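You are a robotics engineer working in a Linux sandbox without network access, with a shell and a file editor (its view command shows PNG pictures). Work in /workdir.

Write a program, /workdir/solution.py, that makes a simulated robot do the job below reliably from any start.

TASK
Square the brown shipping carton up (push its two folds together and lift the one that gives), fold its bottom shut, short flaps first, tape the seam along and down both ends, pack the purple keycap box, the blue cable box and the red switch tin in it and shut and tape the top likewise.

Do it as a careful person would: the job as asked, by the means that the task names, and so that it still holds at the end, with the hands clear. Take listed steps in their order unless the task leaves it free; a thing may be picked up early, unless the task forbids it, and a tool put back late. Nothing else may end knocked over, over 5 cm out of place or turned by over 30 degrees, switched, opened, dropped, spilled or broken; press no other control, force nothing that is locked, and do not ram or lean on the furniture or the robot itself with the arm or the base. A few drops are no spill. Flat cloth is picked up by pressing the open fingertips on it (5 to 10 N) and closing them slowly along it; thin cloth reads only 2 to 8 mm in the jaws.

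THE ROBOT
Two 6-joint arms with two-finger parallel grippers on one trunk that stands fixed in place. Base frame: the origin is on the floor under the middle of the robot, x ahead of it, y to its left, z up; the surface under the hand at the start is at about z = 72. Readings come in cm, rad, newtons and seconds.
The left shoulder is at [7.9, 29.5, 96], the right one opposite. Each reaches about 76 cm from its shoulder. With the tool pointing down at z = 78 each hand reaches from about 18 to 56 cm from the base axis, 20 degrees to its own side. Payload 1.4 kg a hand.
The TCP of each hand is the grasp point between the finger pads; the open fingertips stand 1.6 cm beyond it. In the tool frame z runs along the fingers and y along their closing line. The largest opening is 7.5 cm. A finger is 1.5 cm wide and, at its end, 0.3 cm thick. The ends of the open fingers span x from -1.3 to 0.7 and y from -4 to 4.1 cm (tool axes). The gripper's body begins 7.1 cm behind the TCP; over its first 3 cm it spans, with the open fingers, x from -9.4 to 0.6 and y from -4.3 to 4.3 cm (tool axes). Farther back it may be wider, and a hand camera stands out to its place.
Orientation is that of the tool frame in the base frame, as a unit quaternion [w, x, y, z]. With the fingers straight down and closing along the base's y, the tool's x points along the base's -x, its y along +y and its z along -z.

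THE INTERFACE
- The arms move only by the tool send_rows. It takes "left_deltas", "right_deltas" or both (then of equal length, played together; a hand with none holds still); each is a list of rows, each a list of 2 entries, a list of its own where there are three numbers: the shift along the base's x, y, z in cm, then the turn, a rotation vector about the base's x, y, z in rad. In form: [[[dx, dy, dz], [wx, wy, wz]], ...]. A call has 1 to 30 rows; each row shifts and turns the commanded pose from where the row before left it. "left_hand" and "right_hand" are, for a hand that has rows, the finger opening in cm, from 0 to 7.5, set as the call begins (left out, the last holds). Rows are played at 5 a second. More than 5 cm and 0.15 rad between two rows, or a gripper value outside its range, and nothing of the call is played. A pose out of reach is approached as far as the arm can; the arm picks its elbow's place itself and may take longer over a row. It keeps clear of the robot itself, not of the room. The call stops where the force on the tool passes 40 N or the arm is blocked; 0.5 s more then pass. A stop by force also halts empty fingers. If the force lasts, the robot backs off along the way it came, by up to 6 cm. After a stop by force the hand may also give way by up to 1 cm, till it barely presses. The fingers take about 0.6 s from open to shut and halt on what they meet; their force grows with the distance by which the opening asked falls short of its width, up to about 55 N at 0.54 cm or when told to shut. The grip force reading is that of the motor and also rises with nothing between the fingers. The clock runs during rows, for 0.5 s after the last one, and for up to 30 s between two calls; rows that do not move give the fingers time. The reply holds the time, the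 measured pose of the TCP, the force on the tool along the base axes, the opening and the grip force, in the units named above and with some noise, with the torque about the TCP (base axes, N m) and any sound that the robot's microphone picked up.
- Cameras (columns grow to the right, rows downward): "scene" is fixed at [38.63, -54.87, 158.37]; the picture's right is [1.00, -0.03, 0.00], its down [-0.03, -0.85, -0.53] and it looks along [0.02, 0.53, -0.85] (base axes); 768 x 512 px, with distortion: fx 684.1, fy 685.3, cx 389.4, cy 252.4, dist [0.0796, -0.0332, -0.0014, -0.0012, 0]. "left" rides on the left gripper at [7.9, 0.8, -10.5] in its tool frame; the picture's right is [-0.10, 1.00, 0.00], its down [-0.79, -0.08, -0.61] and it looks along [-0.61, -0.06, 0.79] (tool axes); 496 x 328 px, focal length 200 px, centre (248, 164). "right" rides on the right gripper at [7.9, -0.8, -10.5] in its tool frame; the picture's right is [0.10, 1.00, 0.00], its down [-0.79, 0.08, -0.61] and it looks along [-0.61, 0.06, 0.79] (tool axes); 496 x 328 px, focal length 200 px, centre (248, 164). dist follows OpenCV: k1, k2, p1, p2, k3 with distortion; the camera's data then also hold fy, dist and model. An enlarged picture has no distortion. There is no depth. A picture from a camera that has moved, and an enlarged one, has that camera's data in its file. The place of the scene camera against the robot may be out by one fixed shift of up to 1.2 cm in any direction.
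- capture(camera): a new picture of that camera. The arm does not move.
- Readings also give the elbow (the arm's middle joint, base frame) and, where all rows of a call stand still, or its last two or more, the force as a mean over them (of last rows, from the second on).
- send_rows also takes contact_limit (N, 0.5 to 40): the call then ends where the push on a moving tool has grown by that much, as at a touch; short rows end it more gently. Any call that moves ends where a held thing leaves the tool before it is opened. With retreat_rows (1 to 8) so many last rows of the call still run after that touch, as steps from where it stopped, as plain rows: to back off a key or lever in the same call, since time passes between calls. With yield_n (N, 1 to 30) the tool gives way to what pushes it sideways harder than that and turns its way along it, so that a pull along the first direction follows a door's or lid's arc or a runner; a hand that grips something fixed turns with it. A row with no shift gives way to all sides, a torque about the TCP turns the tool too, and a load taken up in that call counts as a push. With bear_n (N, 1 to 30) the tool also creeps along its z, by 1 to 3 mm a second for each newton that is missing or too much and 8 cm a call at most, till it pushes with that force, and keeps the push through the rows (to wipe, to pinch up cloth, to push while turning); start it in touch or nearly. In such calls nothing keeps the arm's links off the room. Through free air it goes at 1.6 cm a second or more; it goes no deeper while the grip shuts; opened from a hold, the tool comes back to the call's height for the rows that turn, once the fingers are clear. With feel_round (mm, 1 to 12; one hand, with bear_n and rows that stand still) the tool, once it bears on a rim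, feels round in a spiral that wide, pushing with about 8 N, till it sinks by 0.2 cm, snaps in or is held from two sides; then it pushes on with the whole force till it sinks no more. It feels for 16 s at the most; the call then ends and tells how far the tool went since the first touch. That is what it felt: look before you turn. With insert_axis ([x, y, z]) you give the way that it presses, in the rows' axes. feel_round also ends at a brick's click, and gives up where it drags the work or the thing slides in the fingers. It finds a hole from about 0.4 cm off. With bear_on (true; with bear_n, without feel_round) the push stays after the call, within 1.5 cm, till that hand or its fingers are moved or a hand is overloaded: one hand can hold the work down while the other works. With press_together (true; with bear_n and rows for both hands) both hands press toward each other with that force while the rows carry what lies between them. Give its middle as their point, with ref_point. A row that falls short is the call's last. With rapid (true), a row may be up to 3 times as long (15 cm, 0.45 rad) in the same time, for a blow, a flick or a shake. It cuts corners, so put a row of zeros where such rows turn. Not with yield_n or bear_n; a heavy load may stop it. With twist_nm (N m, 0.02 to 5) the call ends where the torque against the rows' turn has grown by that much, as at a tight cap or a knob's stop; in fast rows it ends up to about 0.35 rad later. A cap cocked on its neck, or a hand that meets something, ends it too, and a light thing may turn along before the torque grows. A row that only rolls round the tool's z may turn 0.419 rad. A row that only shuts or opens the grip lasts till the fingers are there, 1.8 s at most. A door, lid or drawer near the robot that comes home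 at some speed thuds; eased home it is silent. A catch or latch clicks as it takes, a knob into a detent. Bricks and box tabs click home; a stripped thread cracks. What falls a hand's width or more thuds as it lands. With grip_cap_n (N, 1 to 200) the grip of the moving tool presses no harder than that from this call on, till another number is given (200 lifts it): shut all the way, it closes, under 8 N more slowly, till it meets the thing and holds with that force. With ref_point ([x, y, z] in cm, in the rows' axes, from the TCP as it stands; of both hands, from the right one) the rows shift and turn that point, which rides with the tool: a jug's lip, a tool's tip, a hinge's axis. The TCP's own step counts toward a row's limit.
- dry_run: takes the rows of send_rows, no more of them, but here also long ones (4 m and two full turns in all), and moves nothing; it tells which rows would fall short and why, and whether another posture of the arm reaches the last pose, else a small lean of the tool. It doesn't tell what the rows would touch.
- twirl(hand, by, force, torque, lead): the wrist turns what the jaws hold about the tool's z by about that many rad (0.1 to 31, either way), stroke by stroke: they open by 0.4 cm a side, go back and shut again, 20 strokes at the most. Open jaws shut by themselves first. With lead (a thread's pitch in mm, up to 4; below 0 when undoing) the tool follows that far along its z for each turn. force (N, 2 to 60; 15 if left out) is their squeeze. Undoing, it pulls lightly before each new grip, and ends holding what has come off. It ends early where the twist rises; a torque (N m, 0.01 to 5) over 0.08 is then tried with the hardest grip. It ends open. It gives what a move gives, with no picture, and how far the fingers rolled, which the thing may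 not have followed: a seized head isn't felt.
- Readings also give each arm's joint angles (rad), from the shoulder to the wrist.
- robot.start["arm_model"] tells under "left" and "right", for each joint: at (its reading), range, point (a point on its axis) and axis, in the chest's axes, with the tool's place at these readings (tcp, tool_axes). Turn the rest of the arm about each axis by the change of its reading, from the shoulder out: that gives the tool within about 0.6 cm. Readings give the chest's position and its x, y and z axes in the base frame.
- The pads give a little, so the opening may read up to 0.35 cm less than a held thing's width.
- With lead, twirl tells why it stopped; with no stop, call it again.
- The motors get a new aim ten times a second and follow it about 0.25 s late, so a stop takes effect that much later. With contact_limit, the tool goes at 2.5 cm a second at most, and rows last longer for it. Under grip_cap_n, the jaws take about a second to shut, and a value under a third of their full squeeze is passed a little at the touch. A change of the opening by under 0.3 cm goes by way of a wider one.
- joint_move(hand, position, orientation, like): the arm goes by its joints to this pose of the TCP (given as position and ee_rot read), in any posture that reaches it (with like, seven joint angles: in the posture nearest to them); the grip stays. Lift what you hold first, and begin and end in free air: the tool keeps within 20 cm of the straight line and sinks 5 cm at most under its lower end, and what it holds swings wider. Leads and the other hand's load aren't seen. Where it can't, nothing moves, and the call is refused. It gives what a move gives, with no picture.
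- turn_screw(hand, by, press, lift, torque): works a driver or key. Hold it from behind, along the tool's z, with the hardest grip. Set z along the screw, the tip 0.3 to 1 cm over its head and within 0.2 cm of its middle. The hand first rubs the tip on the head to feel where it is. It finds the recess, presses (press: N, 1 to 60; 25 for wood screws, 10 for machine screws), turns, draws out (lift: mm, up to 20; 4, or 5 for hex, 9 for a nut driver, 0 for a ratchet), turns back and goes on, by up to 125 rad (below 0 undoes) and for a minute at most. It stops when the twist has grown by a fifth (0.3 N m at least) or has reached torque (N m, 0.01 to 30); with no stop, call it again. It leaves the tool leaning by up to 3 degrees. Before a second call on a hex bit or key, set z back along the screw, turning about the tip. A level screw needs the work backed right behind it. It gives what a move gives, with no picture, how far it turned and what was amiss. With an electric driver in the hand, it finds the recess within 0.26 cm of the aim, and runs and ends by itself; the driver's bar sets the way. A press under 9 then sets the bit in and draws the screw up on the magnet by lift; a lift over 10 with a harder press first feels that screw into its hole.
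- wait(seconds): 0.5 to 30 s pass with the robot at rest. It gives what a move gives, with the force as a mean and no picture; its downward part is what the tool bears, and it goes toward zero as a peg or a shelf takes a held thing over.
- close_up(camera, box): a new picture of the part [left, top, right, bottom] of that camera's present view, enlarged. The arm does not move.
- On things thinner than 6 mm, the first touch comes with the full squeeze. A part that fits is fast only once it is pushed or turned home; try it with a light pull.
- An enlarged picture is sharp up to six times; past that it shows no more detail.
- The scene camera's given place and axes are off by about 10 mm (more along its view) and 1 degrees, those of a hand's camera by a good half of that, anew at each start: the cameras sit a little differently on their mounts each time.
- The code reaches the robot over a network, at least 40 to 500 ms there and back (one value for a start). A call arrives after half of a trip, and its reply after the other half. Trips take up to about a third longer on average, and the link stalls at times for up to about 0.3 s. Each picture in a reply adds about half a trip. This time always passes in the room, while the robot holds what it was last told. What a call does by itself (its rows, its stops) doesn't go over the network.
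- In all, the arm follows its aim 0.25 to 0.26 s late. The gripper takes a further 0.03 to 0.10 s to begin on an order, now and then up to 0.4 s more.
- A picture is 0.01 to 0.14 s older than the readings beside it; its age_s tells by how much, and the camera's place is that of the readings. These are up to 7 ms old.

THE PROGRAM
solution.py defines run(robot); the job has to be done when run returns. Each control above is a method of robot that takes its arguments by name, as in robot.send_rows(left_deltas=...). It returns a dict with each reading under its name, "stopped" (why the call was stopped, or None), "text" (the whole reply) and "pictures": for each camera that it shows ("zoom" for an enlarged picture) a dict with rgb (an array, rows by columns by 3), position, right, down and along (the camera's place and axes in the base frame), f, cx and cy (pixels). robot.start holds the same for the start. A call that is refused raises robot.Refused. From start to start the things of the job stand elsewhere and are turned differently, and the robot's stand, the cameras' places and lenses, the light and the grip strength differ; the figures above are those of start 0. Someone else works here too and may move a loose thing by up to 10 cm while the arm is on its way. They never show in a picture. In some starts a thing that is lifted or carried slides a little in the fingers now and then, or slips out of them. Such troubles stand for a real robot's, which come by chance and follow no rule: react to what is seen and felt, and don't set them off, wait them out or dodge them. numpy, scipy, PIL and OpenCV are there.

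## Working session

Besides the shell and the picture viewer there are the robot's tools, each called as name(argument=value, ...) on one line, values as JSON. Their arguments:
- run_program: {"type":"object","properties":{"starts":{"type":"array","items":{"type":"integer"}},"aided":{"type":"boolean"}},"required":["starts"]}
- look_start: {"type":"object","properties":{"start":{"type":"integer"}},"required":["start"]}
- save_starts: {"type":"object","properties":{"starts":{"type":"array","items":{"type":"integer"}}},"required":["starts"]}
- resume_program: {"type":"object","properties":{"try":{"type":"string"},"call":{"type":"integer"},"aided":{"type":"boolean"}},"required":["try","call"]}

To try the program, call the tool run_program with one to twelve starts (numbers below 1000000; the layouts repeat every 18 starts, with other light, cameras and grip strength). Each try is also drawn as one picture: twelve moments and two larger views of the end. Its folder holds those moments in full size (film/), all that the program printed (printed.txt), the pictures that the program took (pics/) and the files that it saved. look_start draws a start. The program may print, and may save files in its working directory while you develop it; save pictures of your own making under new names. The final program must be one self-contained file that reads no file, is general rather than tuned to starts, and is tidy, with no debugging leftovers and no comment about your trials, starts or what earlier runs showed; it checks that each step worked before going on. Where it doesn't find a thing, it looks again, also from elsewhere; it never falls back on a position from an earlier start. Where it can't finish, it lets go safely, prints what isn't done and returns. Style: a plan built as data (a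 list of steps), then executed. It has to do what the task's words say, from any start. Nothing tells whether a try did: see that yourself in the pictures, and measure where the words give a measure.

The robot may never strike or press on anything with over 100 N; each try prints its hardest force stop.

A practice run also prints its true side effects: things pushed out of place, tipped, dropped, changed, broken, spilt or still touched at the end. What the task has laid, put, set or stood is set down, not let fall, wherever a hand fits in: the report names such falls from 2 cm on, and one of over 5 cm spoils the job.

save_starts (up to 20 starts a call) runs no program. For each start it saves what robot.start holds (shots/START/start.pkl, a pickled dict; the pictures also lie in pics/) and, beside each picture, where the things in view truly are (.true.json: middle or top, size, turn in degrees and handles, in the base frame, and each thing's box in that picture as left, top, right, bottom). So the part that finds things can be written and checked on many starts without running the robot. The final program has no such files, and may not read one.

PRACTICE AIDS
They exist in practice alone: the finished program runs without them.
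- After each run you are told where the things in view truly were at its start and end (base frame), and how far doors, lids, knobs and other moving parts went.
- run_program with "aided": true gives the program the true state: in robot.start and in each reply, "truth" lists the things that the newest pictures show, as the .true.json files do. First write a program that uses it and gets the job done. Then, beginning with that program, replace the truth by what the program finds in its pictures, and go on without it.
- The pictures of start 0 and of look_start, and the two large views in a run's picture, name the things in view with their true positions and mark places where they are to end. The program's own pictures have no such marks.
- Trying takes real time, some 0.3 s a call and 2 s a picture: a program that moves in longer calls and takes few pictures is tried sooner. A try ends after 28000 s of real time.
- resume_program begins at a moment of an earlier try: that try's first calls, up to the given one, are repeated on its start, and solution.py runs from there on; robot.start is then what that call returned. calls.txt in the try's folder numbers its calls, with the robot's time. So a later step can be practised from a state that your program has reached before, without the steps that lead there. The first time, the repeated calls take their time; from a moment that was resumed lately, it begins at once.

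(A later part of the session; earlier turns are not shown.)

run_program(starts=[38,45,48,49,50,51,52,53,57,61,62,64], aided=true)

```text
start 38: the program ran to its end; ended at 1395 s after 673 calls; force stops 0; side effects: none; picture: runs/066_start38/film.png
truly, at the start (base frame, cm): brown shipping carton middle [45.0, -8.3, 73.1], turned -93.0 degrees; purple keycap box middle [39.6, 21.6, 74.4], turned -46.0 degrees; brown shipping carton inside top [40.8, -8.1, 80.7], turned -93.0 degrees; blue cable box middle [66.3, 14.8, 74.7], turned -93.0 degrees; red switch tin middle [58.4, 8.2, 75.0], turned -68.0 degrees; brown shipping carton front bottom flap middle [36.4, -7.8, 73.1], turned to 0.0 degrees (shut 90.0, open 0.0); brown shipping carton left bottom flap middle [36.9, -4.9, 73.7], turned to 0.0 degrees (shut 90.0, open 0.0); brown shipping carton back bottom flap middle [35.6, -22.8, 74.0], turned to 0.0 degrees (shut 90.0, open 0.0); brown shipping carton left wall middle [45.1, -5.2, 73.7], turned to 2.0 degrees (shut 90.0, open 0.0); brown shipping carton right bottom flap middle [35.9, -25.8, 73.3], turned to -0.0 degrees (shut 90.0, open 0.0); brown shipping carton back wall middle [44.3, -23.2, 74.0], turned to 178.0 degrees (shut 90.0, open 0.0); packing board middle [47.6, -15.9, 72.4], turned -93.0 degrees; brown shipping carton right wall middle [44.1, -26.3, 73.3], turned to 2.0 degrees (shut 90.0, open 0.0); brown shipping carton left top flap middle [53.4, -5.6, 73.7], turned to 0.0 degrees (shut 90.0, open 0.0); brown shipping carton front top flap middle [53.6, -8.7, 73.1], turned to 0.0 degrees (shut 90.0, open 0.0); brown shipping carton back top flap middle [52.9, -23.6, 74.0], turned to 0.0 degrees (shut 90.0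, open 0.0)
truly, at the end (base frame, cm): brown shipping carton middle [51.8, -10.9, 77.9], turned -45.0 degrees; folded purple t-shirt middle [39.3, 60.2, 75.1], turned -87.0 degrees; folded purple t-shirt middle [39.1, 60.4, 73.0], turned -91.0 degrees; folded blue shorts middle [37.0, -86.8, 72.7], turned -91.0 degrees; folded blue shorts middle [38.5, -87.0, 74.3], turned -89.0 degrees
truly, parts that move: brown shipping carton front bottom flap turns from 90 (shut) to 0 (open) degrees: 0 at the start, -2 to 90.3 on the way, 90 at the end; brown shipping carton left bottom flap turns from 90 (shut) to 0 (open) degrees: 0 at the start, -0.5 to 135 on the way, 89.7 at the end; brown shipping carton back bottom flap turns from 90 (shut) to 0 (open) degrees: 0 at the start, -1.4 to 90.3 on the way, 90 at the end; brown shipping carton left wall turns from 90 (shut) to 0 (open) degrees: 2 at the start, 2 to 133 on the way, 89.9 at the end; brown shipping carton right bottom flap turns from 90 (shut) to 0 (open) degrees: -0 at the start, -1.5 to 133.5 on the way, 89.7 at the end; brown shipping carton back wall turns from 90 (shut) to 0 (open) degrees: 178 at the start, 47 to 178 on the way, 90.1 at the end; brown shipping carton right wall turns from 90 (shut) to 0 (open) degrees: 2 at the start, 2 to 133 on the way, 89.9 at the end; brown shipping carton left top flap turns from 90 (shut) to 0 (open) degrees: 0 at the start, -2.2 to 131.1 on the way, 89.9 at the end
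23:672 24:673 clock 1394.6 T? [ 46.3 -16.3  77.9] 45 t90 w90? b 89? 90? 89? 90? t 89? 90? 89? 90?

start 45: the program ran to its end; ended at 1446 s after 721 calls; force stops 0; side effects: none; picture: runs/066_start45/film.png
truly, at the start (base frame, cm): brown shipping carton middle [35.5, -10.0, 73.1], turned -24.0 degrees; purple keycap box middle [27.7, 22.7, 74.2], turned 172.0 degrees; brown shipping carton inside top [33.8, -13.8, 80.7], turned -24.0 degrees; blue cable box middle [57.6, 15.2, 74.7], turned -169.0 degrees; red switch tin middle [47.6, 9.6, 75.0], turned 110.0 degrees; brown shipping carton left bottom flap middle [29.4, -16.3, 73.7], turned to 0.0 degrees (shut 90.0, open 0.0); brown shipping carton front bottom flap middle [32.0, -17.9, 73.1], turned to 0.0 degrees (shut 90.0, open 0.0); brown shipping carton left wall middle [32.7, -8.7, 73.7], turned to 2.0 degrees (shut 90.0, open 0.0); packing board middle [38.2, -16.3, 72.4], turned -91.0 degrees; brown shipping carton back bottom flap middle [45.8, -23.9, 74.0], turned to 0.0 degrees (shut 90.0, open 0.0); brown shipping carton back wall middle [49.2, -16.0, 74.0], turned to 178.0 degrees (shut 90.0, open 0.0); brown shipping carton left top flap middle [36.0, -1.2, 73.7], turned to 0.0 degrees (shut 90.0, open 0.0); brown shipping carton front top flap middle [39.0, -2.0, 73.1], turned to 0.0 degrees (shut 90.0, open 0.0); brown shipping carton back top flap middle [52.7, -8.0, 74.0], turned to 0.0 degrees (shut 90.0, open 0.0); folded purple t-shirt middle [29.5, 59.9, 75.1], turned -89.0 degrees; brown shipping carton right top flap middle [55.3, -9.6, 73.3], turned to -0.0 degrees (shut 90.0, open 0.0)
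truly, at the end (base frame, cm): brown shipping carton middle [50.8, -11.6, 77.9], turned -46.0 degrees; red tape gun middle [37.3, -44.7, 75.8], turned 5.0 degrees; brown shipping carton back top flap middle [42.5, -19.6, 82.7], turned to 90.0 degrees (shut 90.0, open 0.0); brown shipping carton back wall middle [39.7, -22.2, 77.9], turned to 90.1 degrees (shut 90.0, open 0.0)
truly, parts that move: brown shipping carton left bottom flap turns from 90 (shut) to 0 (open) degrees: 0 at the start, 0 to 138.5 on the way, 89.7 at the end; brown shipping carton front bottom flap turns from 90 (shut) to 0 (open) degrees: 0 at the start, -3.4 to 90.3 on the way, 90 at the end; brown shipping carton left wall turns from 90 (shut) to 0 (open) degrees: 2 at the start, 2 to 133.9 on the way, 89.9 at the end; brown shipping carton back bottom flap turns from 90 (shut) to 0 (open) degrees: 0 at the start, -1.5 to 90.3 on the way, 90 at the end; brown shipping carton back wall turns from 90 (shut) to 0 (open) degrees: 178 at the start, 46.1 to 178 on the way, 90.1 at the end; brown shipping carton left top flap turns from 90 (shut) to 0 (open) degrees: 0 at the start, -0.6 to 131.1 on the way, 90 at the end; brown shipping carton front top flap turns from 90 (shut) to 0 (open) degrees: 0 at the start, -0.8 to 90.3 on the way, 90.3 at the end; brown shipping carton back top flap turns from 90 (shut) to 0 (open) degrees: 0 at the start, -3 to 90.3 on the way, 90 at the end
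23:720 24:721 clock 1445.4 T [ 45.2 -16.9  77.9] 44 t90 w90 b 89? 90? 89? 90? t 90? 90 90? 90?
#499 a move fell short [('crease', 1601), ('have_at', 1590), ('slide_carton', 1830)]

start 48: the program ran to its end; ended at 1248 s after 660 calls; force stops 0; side effects: none; picture: runs/066_start48/film.png
truly, at the start (base frame, cm): brown shipping carton middle [40.3, -2.2, 73.1], turned -93.0 degrees; purple keycap box middle [42.1, 16.5, 74.4], turned 171.0 degrees; brown shipping carton inside top [36.1, -1.9, 80.7], turned -93.0 degrees; blue cable box middle [46.9, 29.9, 74.5], turned -113.0 degrees; red switch tin middle [60.3, 24.0, 75.0], turned -89.0 degrees; brown shipping carton back bottom flap middle [30.8, -16.6, 74.0], turned to 0.0 degrees (shut 90.0, open 0.0); brown shipping carton front bottom flap middle [31.7, -1.7, 73.1], turned to 0.0 degrees (shut 90.0, open 0.0); brown shipping carton left bottom flap middle [32.3, 1.3, 73.7], turned to 0.0 degrees (shut 90.0, open 0.0); brown shipping carton right bottom flap middle [31.0, -19.7, 73.3], turned to -0.0 degrees (shut 90.0, open 0.0); brown shipping carton back wall middle [39.4, -17.2, 74.0], turned to 178.0 degrees (shut 90.0, open 0.0); brown shipping carton left wall middle [40.5, 0.8, 73.7], turned to 2.0 degrees (shut 90.0, open 0.0); brown shipping carton right wall middle [39.3, -20.2, 73.3], turned to 2.0 degrees (shut 90.0, open 0.0); packing board middle [42.9, -9.9, 72.4], turned -93.0 degrees; brown shipping carton left top flap middle [48.8, 0.3, 73.7], turned to 0.0 degrees (shut 90.0, open 0.0); brown shipping carton back top flap middle [48.1, -17.7, 74.0], turned to 0.0 degrees (shut 90.0, open 0.0); brown shipping carton front top flap middle [49.0, -2.7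, 73.1], turned to 0.0 degrees (shut 90.0, open 0.0)
truly, at the end (base frame, cm): brown shipping carton middle [51.4, -9.6, 77.9], turned -45.0 degrees; folded blue shorts middle [33.5, -87.0, 74.3], turned -89.0 degrees; folded blue shorts middle [32.0, -86.8, 72.7], turned -91.0 degrees; yellow tray middle [57.2, -65.5, 73.5], turned -90.0 degrees; blue shorts middle [57.1, -87.3, 73.9], its own corners (two of the hem, then the upper outer ends) [[55.3, -86.2, 72.2], [64.0, -98.5, 73.1], [67.6, -82.4, 73.6], [66.2, -88.2, 72.1]], the middle of its top edge [65.8, -86.2, 72.9], 31% lying open; folded purple t-shirt middle [34.5, 59.9, 75.1], turned -89.0 degrees; folded purple t-shirt middle [34.2, 60.2, 73.0], turned -91.0 degrees; red tape gun middle [40.7, -38.2, 75.8], turned 1.0 degrees
truly, parts that move: brown shipping carton back bottom flap turns from 90 (shut) to 0 (open) degrees: 0 at the start, -1.4 to 90.3 on the way, 90 at the end; brown shipping carton front bottom flap turns from 90 (shut) to 0 (open) degrees: 0 at the start, -2.3 to 90.3 on the way, 90 at the end; brown shipping carton left bottom flap turns from 90 (shut) to 0 (open) degrees: 0 at the start, 0 to 132.3 on the way, 89.7 at the end; brown shipping carton right bottom flap turns from 90 (shut) to 0 (open) degrees: -0 at the start, -2.4 to 131.3 on the way, 89.7 at the end; brown shipping carton back wall turns from 90 (shut) to 0 (open) degrees: 178 at the start, 45 to 178 on the way, 90.1 at the end; brown shipping carton left wall turns from 90 (shut) to 0 (open) degrees: 2 at the start, 2 to 135 on the way, 89.9 at the end; brown shipping carton right wall turns from 90 (shut) to 0 (open) degrees: 2 at the start, 2 to 135 on the way, 89.9 at the end; brown shipping carton left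 top flap turns from 90 (shut) to 0 (open) degrees: 0 at the start, -1.9 to 131.1 on the way, 89.9 at the end
23:659 24:660 clock 1247.8 T? [ 46.  -15.1  77.9] 45 t90 w90? b 89? 90? 89? 90? t 89? 90? 89? 90?

start 49: the program ran to its end; ended at 1364 s after 695 calls; force stops 0; side effects: none; picture: runs/066_start49/film.png
truly, at the start (base frame, cm): brown shipping carton middle [38.5, -13.6, 73.1], turned -88.0 degrees; purple keycap box middle [40.3, 8.5, 74.4], turned 102.0 degrees; brown shipping carton inside top [34.3, -13.7, 80.7], turned -88.0 degrees; blue cable box middle [58.6, 2.8, 74.7], turned -100.0 degrees; red switch tin middle [29.1, 11.1, 75.0], turned 50.0 degrees; brown shipping carton back bottom flap middle [30.4, -28.8, 74.0], turned to 0.0 degrees (shut 90.0, open 0.0); brown shipping carton back wall middle [39.0, -28.5, 74.0], turned to 178.0 degrees (shut 90.0, open 0.0); brown shipping carton right bottom flap middle [30.9, -31.8, 73.3], turned to -0.0 degrees (shut 90.0, open 0.0); brown shipping carton front bottom flap middle [29.9, -13.8, 73.1], turned to 0.0 degrees (shut 90.0, open 0.0); brown shipping carton right wall middle [39.1, -31.6, 73.3], turned to 2.0 degrees (shut 90.0, open 0.0); brown shipping carton left bottom flap middle [30.2, -10.8, 73.7], turned to 0.0 degrees (shut 90.0, open 0.0); packing board middle [41.8, -21.0, 72.4], turned -88.0 degrees; brown shipping carton left wall middle [38.5, -10.5, 73.7], turned to 2.0 degrees (shut 90.0, open 0.0); brown shipping carton back top flap middle [47.6, -28.3, 74.0], turned to 0.0 degrees (shut 90.0, open 0.0); brown shipping carton right top flap middle [47.3, -31.3, 73.3], turned to -0.0 degrees (shut 90.0, open 0.0); brown shipping carton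 front top flap middle [47.2, -13.3, 73.1], turned to 0.0 degrees (shut 90.0, open 0.0)
truly, at the end (base frame, cm): brown shipping carton middle [51.1, -11.2, 77.9], turned -45.0 degrees; folded purple t-shirt middle [34.5, 54.9, 75.1], turned -89.0 degrees; folded purple t-shirt middle [34.2, 55.2, 73.0], turned -91.0 degrees
truly, parts that move: brown shipping carton back bottom flap turns from 90 (shut) to 0 (open) degrees: 0 at the start, -2.4 to 90.3 on the way, 90 at the end; brown shipping carton back wall turns from 90 (shut) to 0 (open) degrees: 178 at the start, 45 to 178 on the way, 90 at the end; brown shipping carton right bottom flap turns from 90 (shut) to 0 (open) degrees: -0 at the start, -0.4 to 129.6 on the way, 89.7 at the end; brown shipping carton front bottom flap turns from 90 (shut) to 0 (open) degrees: 0 at the start, 0 to 90.3 on the way, 90 at the end; brown shipping carton right wall turns from 90 (shut) to 0 (open) degrees: 2 at the start, 2 to 135 on the way, 90 at the end; brown shipping carton left bottom flap turns from 90 (shut) to 0 (open) degrees: 0 at the start, -1.6 to 133.6 on the way, 89.7 at the end; brown shipping carton left wall turns from 90 (shut) to 0 (open) degrees: 2 at the start, 2 to 135 on the way, 90 at the end; brown shipping carton back top flap turns from 90 (shut) to 0 (open) degrees: 0 at the start, -2.2 to 90.3 on the way, 90 at the end
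23:694 24:695 clock 1363.6 T? [ 45.7 -16.6  77.9] 45 t90 w90? b 89? 90? 89? 90? t 89? 90? 90? 90?

start 50: the program ran to its end; ended at 1360 s after 748 calls; force stops 0; side effects: none; picture: runs/066_start50/film.png
truly, at the start (base frame, cm): brown shipping carton middle [35.5, -11.6, 73.1], turned -99.0 degrees; purple keycap box middle [35.2, 11.8, 74.4], turned 154.0 degrees; brown shipping carton inside top [31.4, -10.9, 80.7], turned -99.0 degrees; blue cable box middle [49.5, 12.6, 74.7], turned 4.0 degrees; red switch tin middle [54.0, -3.8, 75.0], turned 119.0 degrees; brown shipping carton back top flap middle [41.6, -27.8, 74.0], turned to 0.0 degrees (shut 90.0, open 0.0); brown shipping carton back wall middle [33.1, -26.4, 74.0], turned to 178.0 degrees (shut 90.0, open 0.0); packing board middle [37.9, -24.3, 72.4], turned -92.0 degrees; brown shipping carton back bottom flap middle [24.6, -25.0, 74.0], turned to 0.0 degrees (shut 90.0, open 0.0); brown shipping carton front top flap middle [44.0, -13.0, 73.1], turned to 0.0 degrees (shut 90.0, open 0.0); brown shipping carton left top flap middle [44.1, -10.0, 73.7], turned to 0.0 degrees (shut 90.0, open 0.0); brown shipping carton left wall middle [36.0, -8.6, 73.7], turned to 2.0 degrees (shut 90.0, open 0.0); brown shipping carton front bottom flap middle [27.0, -10.2, 73.1], turned to 0.0 degrees (shut 90.0, open 0.0); brown shipping carton left bottom flap middle [27.9, -7.3, 73.7], turned to 0.0 degrees (shut 90.0, open 0.0); red tape gun middle [35.4, -53.0, 75.8], turned 3.0 degrees; carton leaflet middle [76.4, -24.4, 85.3], turned -89.0 degrees
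truly, at the end (base frame, cm): brown shipping carton middle [51.2, -10.4, 77.9], turned -45.0 degrees; red tape gun middle [36.6, -52.7, 75.8], turned 3.0 degrees
truly, parts that move: brown shipping carton back top flap turns from 90 (shut) to 0 (open) degrees: 0 at the start, -2.1 to 90.3 on the way, 90.1 at the end; brown shipping carton back wall turns from 90 (shut) to 0 (open) degrees: 178 at the start, 45 to 178 on the way, 90.1 at the end; brown shipping carton back bottom flap turns from 90 (shut) to 0 (open) degrees: 0 at the start, -1.4 to 90.3 on the way, 90 at the end; brown shipping carton front top flap turns from 90 (shut) to 0 (open) degrees: 0 at the start, -1.2 to 90.2 on the way, 90.2 at the end; brown shipping carton left top flap turns from 90 (shut) to 0 (open) degrees: 0 at the start, -1.5 to 128.3 on the way, 89.8 at the end; brown shipping carton left wall turns from 90 (shut) to 0 (open) degrees: 2 at the start, 2 to 135 on the way, 89.9 at the end; brown shipping carton front bottom flap turns from 90 (shut) to 0 (open) degrees: 0 at the start, -1.5 to 90.3 on the way, 90 at the end; brown shipping carton left bottom flap turns from 90 (shut) to 0 (open) degrees: 0 at the start, -1.1 to 131.6 on the way, 89.7 at the end
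23:747 24:748 clock 1359.8 T? [ 45.8 -15.9  77.9] 45 t90 w90? b 89? 90? 89? 90? t 89? 90? 89? 90?
#428 no way to take the purple keycap box [('pack', 1893), ('put_in', 1903), ('pick', 1231)]

start 51: the program ran to its end; ended at 488 s after 227 calls; force stops 0; side effects: oc work board is still touched; order carton is still touched; order carton back is still touched; picture: runs/066_start51/film.png
truly, at the start (base frame, cm): purple keycap box middle [24.3, 26.3, 74.4], turned -11.0 degrees; brown shipping carton inside top [40.0, 2.7, 80.7], turned -97.0 degrees; blue cable box middle [23.3, 9.6, 74.7], turned -172.0 degrees; red switch tin middle [43.3, 25.2, 75.0], turned -83.0 degrees; brown shipping carton back bottom flap middle [33.7, -11.6, 74.0], turned to 0.0 degrees (shut 90.0, open 0.0); brown shipping carton right bottom flap middle [33.7, -14.7, 73.3], turned to -0.0 degrees (shut 90.0, open 0.0); packing board middle [37.0, -5.0, 72.4], turned -89.0 degrees; brown shipping carton front bottom flap middle [35.6, 3.3, 73.1], turned to 0.0 degrees (shut 90.0, open 0.0); brown shipping carton left bottom flap middle [36.4, 6.2, 73.7], turned to 0.0 degrees (shut 90.0, open 0.0); brown shipping carton back wall middle [42.3, -12.7, 74.0], turned to 178.0 degrees (shut 90.0, open 0.0); brown shipping carton right wall middle [41.9, -15.7, 73.3], turned to 2.0 degrees (shut 90.0, open 0.0); brown shipping carton left wall middle [44.6, 5.1, 73.7], turned to 2.0 degrees (shut 90.0, open 0.0); brown shipping carton back top flap middle [50.8, -13.8, 74.0], turned to 0.0 degrees (shut 90.0, open 0.0); brown shipping carton right top flap middle [50.1, -16.8, 73.3], turned to -0.0 degrees (shut 90.0, open 0.0); brown shipping carton front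 top flap middle [52.8, 1.0, 73.1], turned to 0.0 degrees (shut 90.0, open 0.0); brown shipping carton left top flap middle [52.8, 4.1, 73.7], turned to 0.0 degrees (shut 90.0, open 0.0)
truly, at the end (base frame, cm): brown shipping carton middle [45.1, 7.9, 73.1], turned -98.0 degrees; brown shipping carton inside top [40.9, 8.5, 80.8], turned -98.0 degrees; blue cable box middle [26.8, 39.6, 73.8], turned -89.0 degrees; brown shipping carton right wall middle [42.7, -9.9, 73.5], turned to 3.3 degrees (shut 90.0, open 0.0); brown shipping carton left wall middle [45.5, 10.9, 73.9], turned to 3.3 degrees (shut 90.0, open 0.0); brown shipping carton back wall middle [43.1, -6.9, 74.4], turned to 176.7 degrees (shut 90.0, open 0.0); brown shipping carton right top flap middle [50.8, -11.0, 73.6], turned to 0.0 degrees (shut 90.0, open 0.0); brown shipping carton left top flap middle [53.7, 9.8, 73.9], turned to 0.1 degrees (shut 90.0, open 0.0); brown shipping carton right bottom flap middle [34.5, -8.8, 73.5], turned to 0.1 degrees (shut 90.0, open 0.0); brown shipping carton left bottom flap middle [37.3, 12.0, 73.9], turned to 0.1 degrees (shut 90.0, open 0.0); brown shipping carton back top flap middle [51.6, -8.1, 74.4], turned to 0.1 degrees (shut 90.0, open 0.0); packing board middle [37.0, -5.0, 72.4], turned -89.0 degrees; brown shipping carton back bottom flap middle [34.5, -5.8, 74.3], turned to 0.1 degrees (shut 90.0, open 0.0); brown shipping carton front top flap middle [53.7, 6.7, 73.1], turned to 0.0 degrees (shut 90.0, open 0.0); brown shipping carton front bottom flap middle [36.6, 9.1, 73.1], turned to 0.2 degrees (shut 90.0, open 0.0); red tape gun middle [38.6, -39.9, 75.8], turned 45.0 degrees
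truly, parts that move: brown shipping carton back bottom flap turns from 90 (shut) to 0 (open) degrees: 0 at the start, 0 to 0.1 on the way, 0.1 at the end; brown shipping carton right bottom flap turns from 90 (shut) to 0 (open) degrees: -0 at the start, -0 to 0.1 on the way, 0.1 at the end; brown shipping carton front bottom flap turns from 90 (shut) to 0 (open) degrees: 0 at the start, 0 to 0.3 on the way, 0.2 at the end; brown shipping carton left bottom flap turns from 90 (shut) to 0 (open) degrees: 0 at the start, 0 to 0.1 on the way, 0.1 at the end; brown shipping carton back wall turns from 90 (shut) to 0 (open) degrees: 178 at the start, 175.1 to 178 on the way, 176.7 at the end; brown shipping carton right wall turns from 90 (shut) to 0 (open) degrees: 2 at the start, 2 to 4.9 on the way, 3.3 at the end; brown shipping carton left wall turns from 90 (shut) to 0 (open) degrees: 2 at the start, 2 to 4.9 on the way, 3.3 at the end; brown shipping carton back top flap turns from 90 (shut) to 0 (open) degrees: 0 at the start, 0 to 0.1 on the way, 0.1 at the end
2:135 3:151 clock None T [44.1  0.5 73.8] -8 t0 w176 b 0 0 0 0? t 0 0 0 0
#65 stopped in row 5 (left hand): the held thing left the tool; the commanded pose is now the  [('make_room', 1303), ('set_aside', 1284), ('pick', 1242)]
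#165 stopped in row 5 (right hand): the arm was blocked; the commanded pose is now the measured [('square', 1478), ('break_open', 1465), ('squeeze', 1442)]
#193 stopped in row 5 (right hand): the arm was blocked; the commanded pose is now the measured [('square', 1478), ('break_open', 1465), ('squeeze', 1442)]
#221 stopped in row 5 (right hand): the arm was blocked; the commanded pose is now the measured [('square', 1478), ('break_open', 1465), ('squeeze', 1442)]
FAIL #224 RuntimeError('too many troubles') [('run', 2098), ('steps', 2093), ('attempt', 1998), ('DEBUG_TROUBLE', 2083)] T [44.1  0.5 73.8] -8 t0 w176 b 0 0 0 0? t 0 0 0 0

start 52: the program ran to its end; ended at 1535 s after 765 calls; force stops 0; side effects: none; picture: runs/066_start52/film.png
truly, at the start (base frame, cm): brown shipping carton middle [34.0, -14.4, 73.1], turned -89.0 degrees; purple keycap box middle [26.7, 13.3, 74.4], turned -118.0 degrees; brown shipping carton inside top [29.8, -14.5, 80.7], turned -89.0 degrees; blue cable box middle [37.8, 13.1, 74.7], turned 113.0 degrees; red switch tin middle [53.6, 13.6, 75.0], turned 8.0 degrees; brown shipping carton back wall middle [34.1, -29.4, 74.0], turned to 178.0 degrees (shut 90.0, open 0.0); packing board middle [37.1, -21.9, 72.4], turned -89.0 degrees; brown shipping carton left wall middle [34.0, -11.4, 73.7], turned to 2.0 degrees (shut 90.0, open 0.0); brown shipping carton back bottom flap middle [25.5, -29.5, 74.0], turned to 0.0 degrees (shut 90.0, open 0.0); brown shipping carton back top flap middle [42.8, -29.4, 74.0], turned to 0.0 degrees (shut 90.0, open 0.0); brown shipping carton front bottom flap middle [25.4, -14.5, 73.1], turned to 0.0 degrees (shut 90.0, open 0.0); brown shipping carton left bottom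 flap middle [25.7, -11.5, 73.7], turned to 0.0 degrees (shut 90.0, open 0.0); brown shipping carton front top flap middle [42.6, -14.4, 73.1], turned to 0.0 degrees (shut 90.0, open 0.0); brown shipping carton left top flap middle [42.2, -11.4, 73.7], turned to 0.0 degrees (shut 90.0, open 0.0); red tape gun middle [35.7, -50.7, 75.8], turned 6.0 degrees
truly, at the end (base frame, cm): brown shipping carton middle [51.5, -10.7, 77.9], turned -45.0 degrees; red tape gun middle [37.3, -50.6, 75.8], turned 4.0 degrees; brown shipping carton back top flap middle [43.3, -18.8, 82.7], turned to 90.1 degrees (shut 90.0, open 0.0); brown shipping carton back wall middle [40.6, -21.5, 77.9], turned to 90.1 degrees (shut 90.0, open 0.0)
truly, parts that move: brown shipping carton back wall turns from 90 (shut) to 0 (open) degrees: 178 at the start, 45 to 178 on the way, 90.1 at the end; brown shipping carton left wall turns from 90 (shut) to 0 (open) degrees: 2 at the start, 2 to 135 on the way, 89.9 at the end; brown shipping carton back bottom flap turns from 90 (shut) to 0 (open) degrees: 0 at the start, -1.5 to 90.3 on the way, 90 at the end; brown shipping carton back top flap turns from 90 (shut) to 0 (open) degrees: 0 at the start, -1.9 to 90.3 on the way, 90.1 at the end; brown shipping carton front bottom flap turns from 90 (shut) to 0 (open) degrees: 0 at the start, -2 to 90.3 on the way, 90 at the end; brown shipping carton left bottom flap turns from 90 (shut) to 0 (open) degrees: 0 at the start, -0.8 to 131.3 on the way, 89.7 at the end; brown shipping carton front top flap turns from 90 (shut) to 0 (open) degrees: 0 at the start, -0.6 to 90.3 on the way, 90.3 at the end; brown shipping carton left top flap turns from 90 (shut) to 0 (open) degrees: 0 at the start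, -2 to 131 on the way, 90 at the end
23:764 24:765 clock 1535.4 T [ 46.  -16.1  77.9] 45 t90 w90 b 89? 90? 89? 90? t 90? 90 90? 90?
#81 stopped in row 4 (left hand): the held thing left the tool; the commanded pose is now the  [('make_room', 1303), ('set_aside', 1296), ('put_down', 1250)]
#435 stopped in row 5 (left hand): the held thing left the tool; the commanded pose is now the  [('pack', 1893), ('put_in', 1903), ('pick', 1242)]
#488 stopped in row 5 (left hand): the held thing left the tool; the commanded pose is now the  [('pack', 1893), ('put_in', 1903), ('pick', 1242)]

start 53: the program ran to its end; ended at 1394 s after 692 calls; force stops 0; side effects: none; picture: runs/066_start53/film.png
truly, at the start (base frame, cm): brown shipping carton middle [34.0, -5.8, 73.1], turned -90.0 degrees; purple keycap box middle [36.7, 23.8, 74.4], turned -54.0 degrees; brown shipping carton inside top [29.8, -5.8, 80.7], turned -90.0 degrees; blue cable box middle [44.5, 11.5, 74.7], turned -34.0 degrees; red switch tin middle [51.9, 21.0, 75.0], turned -50.0 degrees; brown shipping carton left bottom flap middle [25.8, -2.8, 73.7], turned to 0.0 degrees (shut 90.0, open 0.0); brown shipping carton front bottom flap middle [25.4, -5.8, 73.1], turned to 0.0 degrees (shut 90.0, open 0.0); brown shipping carton left wall middle [34.0, -2.8, 73.7], turned to 2.0 degrees (shut 90.0, open 0.0); brown shipping carton back bottom flap middle [25.3, -20.8, 74.0], turned to 0.0 degrees (shut 90.0, open 0.0); brown shipping carton back wall middle [34.0, -20.8, 74.0], turned to 178.0 degrees (shut 90.0, open 0.0); packing board middle [37.0, -13.3, 72.4], turned -90.0 degrees; brown shipping carton right bottom flap middle [25.7, -23.8, 73.3], turned to -0.0 degrees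 (shut 90.0, open 0.0); brown shipping carton right wall middle [33.9, -23.8, 73.3], turned to 2.0 degrees (shut 90.0, open 0.0); brown shipping carton left top flap middle [42.3, -2.8, 73.7], turned to 0.0 degrees (shut 90.0, open 0.0); brown shipping carton front top flap middle [42.7, -5.9, 73.1], turned to 0.0 degrees (shut 90.0, open 0.0); brown shipping carton back top flap middle [42.6, -20.8, 74.0], turned to 0.0 degrees (shut 90.0, open 0.0)
truly, at the end (base frame, cm): brown shipping carton middle [51.4, -10.8, 77.9], turned -45.0 degrees; folded blue shorts middle [28.5, -87.0, 74.3], turned -89.0 degrees; folded blue shorts middle [27.0, -86.8, 72.7], turned -91.0 degrees; folded purple t-shirt middle [29.5, 59.9, 75.1], turned -89.0 degrees; red tape gun middle [35.8, -41.7, 75.8], turned 5.0 degrees; folded purple t-shirt middle [29.2, 60.2, 73.0], turned -91.0 degrees; yellow tray middle [52.2, -65.5, 73.5], turned -90.0 degrees
truly, parts that move: brown shipping carton left bottom flap turns from 90 (shut) to 0 (open) degrees: 0 at the start, -0.5 to 134.3 on the way, 89.7 at the end; brown shipping carton front bottom flap turns from 90 (shut) to 0 (open) degrees: 0 at the start, -1.1 to 90.3 on the way, 90 at the end; brown shipping carton left wall turns from 90 (shut) to 0 (open) degrees: 2 at the start, 2 to 133.3 on the way, 89.8 at the end; brown shipping carton back bottom flap turns from 90 (shut) to 0 (open) degrees: 0 at the start, -1.5 to 90.3 on the way, 90 at the end; brown shipping carton back wall turns from 90 (shut) to 0 (open) degrees: 178 at the start, 46.7 to 178 on the way, 90.2 at the end; brown shipping carton right bottom flap turns from 90 (shut) to 0 (open) degrees: -0 at the start, -1 to 126.3 on the way, 89.7 at the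 end; brown shipping carton right wall turns from 90 (shut) to 0 (open) degrees: 2 at the start, 2 to 133.3 on the way, 89.8 at the end; brown shipping carton left top flap turns from 90 (shut) to 0 (open) degrees: 0 at the start, -0.7 to 131.1 on the way, 90 at the end
23:691 24:692 clock 1394.1 T? [ 46.  -16.2  77.9] 45 t90 w90? b 89? 90? 89? 90? t 90? 90? 90? 90?

start 57: the program ran to its end; ended at 1564 s after 872 calls; force stops 0; side effects: none; picture: runs/066_start57/film.png
truly, at the start (base frame, cm): purple keycap box middle [36.8, 5.3, 74.4], turned 102.0 degrees; brown shipping carton inside top [42.8, -19.1, 80.7], turned -87.0 degrees; blue cable box middle [47.7, -1.8, 74.7], turned -39.0 degrees; red switch tin middle [61.6, 2.9, 75.0], turned 13.0 degrees; folded purple t-shirt middle [39.5, 44.9, 75.1], turned -89.0 degrees; folded purple t-shirt middle [39.2, 45.2, 73.0], turned -91.0 degrees; brown shipping carton left bottom flap middle [38.6, -16.3, 73.7], turned to 0.0 degrees (shut 90.0, open 0.0); brown shipping carton front bottom flap middle [38.4, -19.4, 73.1], turned to 0.0 degrees (shut 90.0, open 0.0); brown shipping carton back bottom flap middle [39.2, -34.3, 74.0], turned to 0.0 degrees (shut 90.0, open 0.0); brown shipping carton left wall middle [46.9, -15.9, 73.7], turned to 2.0 degrees (shut 90.0, open 0.0); brown shipping carton right bottom flap middle [39.8, -37.3, 73.3], turned to -0.0 degrees (shut 90.0, open 0.0); packing board middle [48.0, -25.4, 72.4], turned -91.0 degrees; brown shipping carton back wall middle [47.8, -33.9, 74.0], turned to 178.0 degrees (shut 90.0, open 0.0); brown shipping carton right wall middle [48.0, -36.9, 73.3], turned to 2.0 degrees (shut 90.0, open 0.0); brown shipping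 carton left top flap middle [55.1, -15.5, 73.7], turned to 0.0 degrees (shut 90.0, open 0.0); brown shipping carton front top flap middle [55.7, -18.4, 73.1], turned to 0.0 degrees (shut 90.0, open 0.0)
truly, at the end (base frame, cm): brown shipping carton middle [51.1, -11.8, 77.9], turned -45.0 degrees; red tape gun middle [46.8, -53.6, 75.8], turned 4.0 degrees; folded blue shorts middle [37.0, -101.8, 72.7], turned -91.0 degrees; folded blue shorts middle [38.5, -102.0, 74.3], turned -89.0 degrees; folded purple t-shirt middle [39.5, 44.9, 75.1], turned -89.0 degrees; yellow tray middle [62.2, -80.5, 73.5], turned -90.0 degrees; folded purple t-shirt middle [39.2, 45.2, 73.0], turned -91.0 degrees
truly, parts that move: brown shipping carton left bottom flap turns from 90 (shut) to 0 (open) degrees: 0 at the start, 0 to 135 on the way, 89.7 at the end; brown shipping carton front bottom flap turns from 90 (shut) to 0 (open) degrees: 0 at the start, -1.5 to 90.3 on the way, 90 at the end; brown shipping carton back bottom flap turns from 90 (shut) to 0 (open) degrees: 0 at the start, -1.3 to 90.3 on the way, 90 at the end; brown shipping carton left wall turns from 90 (shut) to 0 (open) degrees: 2 at the start, 2 to 132.4 on the way, 89.9 at the end; brown shipping carton right bottom flap turns from 90 (shut) to 0 (open) degrees: -0 at the start, -1 to 129.5 on the way, 89.7 at the end; brown shipping carton back wall turns from 90 (shut) to 0 (open) degrees: 178 at the start, 47.6 to 178 on the way, 90.1 at the end; brown shipping carton right wall turns from 90 (shut) to 0 (open) degrees: 2 at the start, 2 to 132.4 on the way, 89.9 at the end; brown shipping carton left top flap turns from 90 (shut) to 0 (open) degrees: 0 at the start, 0 to 131.1 on the way,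 89.8 at the end
23:871 24:872 clock 1564.1 T? [ 45.7 -17.2  77.9] 45 t90 w90? b 89? 90? 89? 90? t 89? 90? 89? 90?
#371 the strip does not cover the seam and both ends [('seal', 1796)]
#464 the strip does not cover the seam and both ends [('seal', 1796)]

start 61: the program ran to its end; ended at 1619 s after 760 calls; force stops 0; side effects: none; picture: runs/066_start61/film.png
truly, at the start (base frame, cm): brown shipping carton middle [37.9, -19.7, 73.1], turned -90.0 degrees; purple keycap box middle [39.7, 6.3, 74.4], turned 39.0 degrees; brown shipping carton inside top [33.7, -19.7, 80.7], turned -90.0 degrees; blue cable box middle [58.0, 3.8, 74.7], turned 92.0 degrees; red switch tin middle [27.9, -3.6, 75.0], turned 162.0 degrees; brown shipping carton back bottom flap middle [29.2, -34.6, 74.0], turned to 0.0 degrees (shut 90.0, open 0.0); brown shipping carton back wall middle [37.8, -34.7, 74.0], turned to 178.0 degrees (shut 90.0, open 0.0); brown shipping carton right bottom flap middle [29.5, -37.7, 73.3], turned to -0.0 degrees (shut 90.0, open 0.0); brown shipping carton right wall middle [37.8, -37.7, 73.3], turned to 2.0 degrees (shut 90.0, open 0.0); packing board middle [40.9, -27.2, 72.4], turned -90.0 degrees; brown shipping carton front bottom flap middle [29.3, -19.7, 73.1], turned to 0.0 degrees (shut 90.0, open 0.0); brown shipping carton left bottom flap middle [29.7, -16.6, 73.7], turned to 0.0 degrees (shut 90.0, open 0.0); brown shipping carton left wall middle [37.9, -16.7, 73.7], turned to 2.0 degrees (shut 90.0, open 0.0); brown shipping carton back top flap middle [46.4, -34.8, 74.0], turned to 0.0 degrees (shut 90.0, open 0.0); brown shipping carton right top flap middle [46.0, -37.8, 73.3], turned to -0.0 degrees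 (shut 90.0, open 0.0); brown shipping carton front top flap middle [46.5, -19.8, 73.1], turned to 0.0 degrees (shut 90.0, open 0.0)
truly, at the end (base frame, cm): brown shipping carton middle [51.4, -10.4, 77.9], turned -46.0 degrees; folded purple t-shirt middle [34.5, 44.9, 75.1], turned -89.0 degrees; folded purple t-shirt middle [34.2, 45.3, 73.0], turned -91.0 degrees; folded blue shorts middle [32.1, -101.8, 72.7], turned -91.0 degrees; folded blue shorts middle [33.5, -102.0, 74.3], turned -89.0 degrees; red tape gun middle [39.4, -56.1, 75.8], turned 5.0 degrees
truly, parts that move: brown shipping carton back bottom flap turns from 90 (shut) to 0 (open) degrees: 0 at the start, -2 to 90.3 on the way, 90 at the end; brown shipping carton back wall turns from 90 (shut) to 0 (open) degrees: 178 at the start, 47.8 to 178 on the way, 90.6 at the end; brown shipping carton right bottom flap turns from 90 (shut) to 0 (open) degrees: -0 at the start, -2.6 to 128.4 on the way, 89.7 at the end; brown shipping carton right wall turns from 90 (shut) to 0 (open) degrees: 2 at the start, 2 to 132.2 on the way, 89.4 at the end; brown shipping carton front bottom flap turns from 90 (shut) to 0 (open) degrees: 0 at the start, -3.2 to 90.3 on the way, 90 at the end; brown shipping carton left bottom flap turns from 90 (shut) to 0 (open) degrees: 0 at the start, -0.1 to 132.7 on the way, 89.7 at the end; brown shipping carton left wall turns from 90 (shut) to 0 (open) degrees: 2 at the start, 2 to 132.2 on the way, 89.4 at the end; brown shipping carton back top flap turns from 90 (shut) to 0 (open) degrees: 0 at the start, -3.4 to 90.3 on the way, 89.9 at the end
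23:759 24:760 clock 1618.8 T? [ 45.9 -15.8  77.9] 44 t90 w90? b 89? 90? 89? 90? t 89? 89? 89? 90?
#319 stopped in row 3 (left hand): the held thing left the tool; the commanded pose is now the  [('seal', 1791), ('tape', 1743), ('roll', 1734)]

start 62: the program ran to its end; ended at 1388 s after 698 calls; force stops 0; side effects: none; picture: runs/066_start62/film.png
truly, at the start (base frame, cm): brown shipping carton middle [34.3, -20.6, 73.1], turned -92.0 degrees; purple keycap box middle [26.3, -2.0, 74.4], turned -55.0 degrees; brown shipping carton inside top [30.1, -20.4, 80.7], turned -92.0 degrees; blue cable box middle [34.3, 11.5, 74.4], turned -18.0 degrees; red switch tin middle [48.0, -3.7, 75.0], turned 14.0 degrees; brown shipping carton back wall middle [33.8, -35.6, 74.0], turned to 178.0 degrees (shut 90.0, open 0.0); packing board middle [37.0, -28.2, 72.4], turned -92.0 degrees; brown shipping carton back top flap middle [42.4, -35.8, 74.0], turned to 0.0 degrees (shut 90.0, open 0.0); brown shipping carton right wall middle [33.7, -38.6, 73.3], turned to 2.0 degrees (shut 90.0, open 0.0); brown shipping carton back bottom flap middle [25.2, -35.3, 74.0], turned to 0.0 degrees (shut 90.0, open 0.0); brown shipping carton right top flap middle [42.0, -38.8, 73.3], turned to -0.0 degrees (shut 90.0, open 0.0); brown shipping carton left wall middle [34.3, -17.6, 73.7], turned to 2.0 degrees (shut 90.0, open 0.0); brown shipping carton right bottom flap middle [25.5, -38.3, 73.3], turned to -0.0 degrees (shut 90.0, open 0.0); brown shipping carton front top flap middle [42.9, -20.8, 73.1], turned to 0.0 degrees (shut 90.0, open 0.0); brown shipping carton left top flap middle [42.6, -17.8, 73.7], turned to 0.0 degrees (shut 90.0,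 open 0.0); brown shipping carton front bottom flap middle [25.6, -20.3, 73.1], turned to 0.0 degrees (shut 90.0, open 0.0)
truly, at the end (base frame, cm): brown shipping carton middle [50.9, -11.4, 77.9], turned -46.0 degrees; folded purple t-shirt middle [29.5, 44.9, 75.1], turned -89.0 degrees; folded purple t-shirt middle [29.2, 45.2, 73.0], turned -91.0 degrees; red tape gun middle [34.2, -57.1, 75.8], turned 3.0 degrees
truly, parts that move: brown shipping carton back wall turns from 90 (shut) to 0 (open) degrees: 178 at the start, 47.9 to 178 on the way, 90.2 at the end; brown shipping carton back top flap turns from 90 (shut) to 0 (open) degrees: 0 at the start, -2.7 to 90.3 on the way, 89.9 at the end; brown shipping carton right wall turns from 90 (shut) to 0 (open) degrees: 2 at the start, 2 to 132.1 on the way, 89.8 at the end; brown shipping carton back bottom flap turns from 90 (shut) to 0 (open) degrees: 0 at the start, -2.5 to 90 on the way, 89.9 at the end; brown shipping carton right top flap turns from 90 (shut) to 0 (open) degrees: -0 at the start, -1.7 to 127.5 on the way, 89.7 at the end; brown shipping carton left wall turns from 90 (shut) to 0 (open) degrees: 2 at the start, 2 to 132.1 on the way, 89.8 at the end; brown shipping carton right bottom flap turns from 90 (shut) to 0 (open) degrees: -0 at the start, -1.8 to 132.3 on the way, 89.7 at the end; brown shipping carton front top flap turns from 90 (shut) to 0 (open) degrees: 0 at the start, -1.2 to 90.2 on the way, 90 at the end
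23:697 24:698 clock 1387.9 T? [ 45.3 -16.8  77.9] 44 t90 w90? b 89? 89? 89? 90? t 89? 89? 89? 90?

start 64: the program ran to its end; ended at 1371 s after 702 calls; force stops 0; side effects: none; picture: runs/066_start64/film.png
truly, at the start (base frame, cm): brown shipping carton middle [44.5, -6.3, 73.1], turned -91.0 degrees; purple keycap box middle [36.7, 18.2, 74.4], turned 145.0 degrees; brown shipping carton inside top [40.3, -6.3, 80.7], turned -91.0 degrees; blue cable box middle [50.1, 26.3, 74.4], turned 38.0 degrees; red switch tin middle [54.0, 14.3, 75.0], turned -171.0 degrees; folded purple t-shirt middle [39.5, 59.9, 75.1], turned -89.0 degrees; brown shipping carton front bottom flap middle [35.8, -6.2, 73.1], turned to 0.0 degrees (shut 90.0, open 0.0); brown shipping carton back bottom flap middle [35.5, -21.1, 74.0], turned to 0.0 degrees (shut 90.0, open 0.0); brown shipping carton left bottom flap middle [36.3, -3.2, 73.7], turned to 0.0 degrees (shut 90.0, open 0.0); folded purple t-shirt middle [39.2, 60.2, 73.0], turned -91.0 degrees; brown shipping carton back wall middle [44.1, -21.3, 74.0], turned to 178.0 degrees (shut 90.0, open 0.0); brown shipping carton left wall middle [44.5, -3.3, 73.7], turned to 2.0 degrees (shut 90.0, open 0.0); packing board middle [47.3, -13.9, 72.4], turned -91.0 degrees; brown shipping carton front top flap middle [53.1, -6.5, 73.1], turned to 0.0 degrees (shut 90.0, open 0.0); brown shipping carton left top flap middle [52.8, -3.5, 73.7], turned to 0.0 degrees (shut 90.0, open 0.0); brown shipping carton back top flap middle [52.8, -21.5, 74.0], turned to 0.0 degrees (shut 90.0, open 0.0)
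truly, at the end (base frame, cm): brown shipping carton middle [51.6, -11.0, 77.9], turned -45.0 degrees; red tape gun middle [46.6, -42.6, 75.8], turned 4.0 degrees; brown shipping carton back top flap middle [43.4, -19.2, 82.7], turned to 90.0 degrees (shut 90.0, open 0.0); brown shipping carton back wall middle [40.6, -21.8, 77.9], turned to 90.0 degrees (shut 90.0, open 0.0)
truly, parts that move: brown shipping carton front bottom flap turns from 90 (shut) to 0 (open) degrees: 0 at the start, -2 to 90.3 on the way, 90 at the end; brown shipping carton back bottom flap turns from 90 (shut) to 0 (open) degrees: 0 at the start, -1.5 to 90.3 on the way, 90 at the end; brown shipping carton left bottom flap turns from 90 (shut) to 0 (open) degrees: 0 at the start, 0 to 139.5 on the way, 89.7 at the end; brown shipping carton back wall turns from 90 (shut) to 0 (open) degrees: 178 at the start, 45.4 to 178 on the way, 90 at the end; brown shipping carton left wall turns from 90 (shut) to 0 (open) degrees: 2 at the start, 2 to 134.6 on the way, 90 at the end; brown shipping carton front top flap turns from 90 (shut) to 0 (open) degrees: 0 at the start, -1.6 to 90.3 on the way, 90.2 at the end; brown shipping carton left top flap turns from 90 (shut) to 0 (open) degrees: 0 at the start, -2 to 131.2 on the way, 89.9 at the end; brown shipping carton back top flap turns from 90 (shut) to 0 (open) degrees: 0 at the start, -3.7 to 90.3 on the way, 90 at the end
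23:701 24:702 clock 1371.4 T [ 46.1 -16.4  77.9] 45 t90 w90 b 89? 90? 89? 90? t 89? 90 89? 90?
#79 stopped in row 12 (left hand): the held thing left the tool; the commanded pose is now the [('make_room', 1303), ('set_aside', 1296), ('put_down', 1249)]
#422 the blue cable box is not in the hand [('pack', 1893), ('put_in', 1903), ('pick', 1237)]
```

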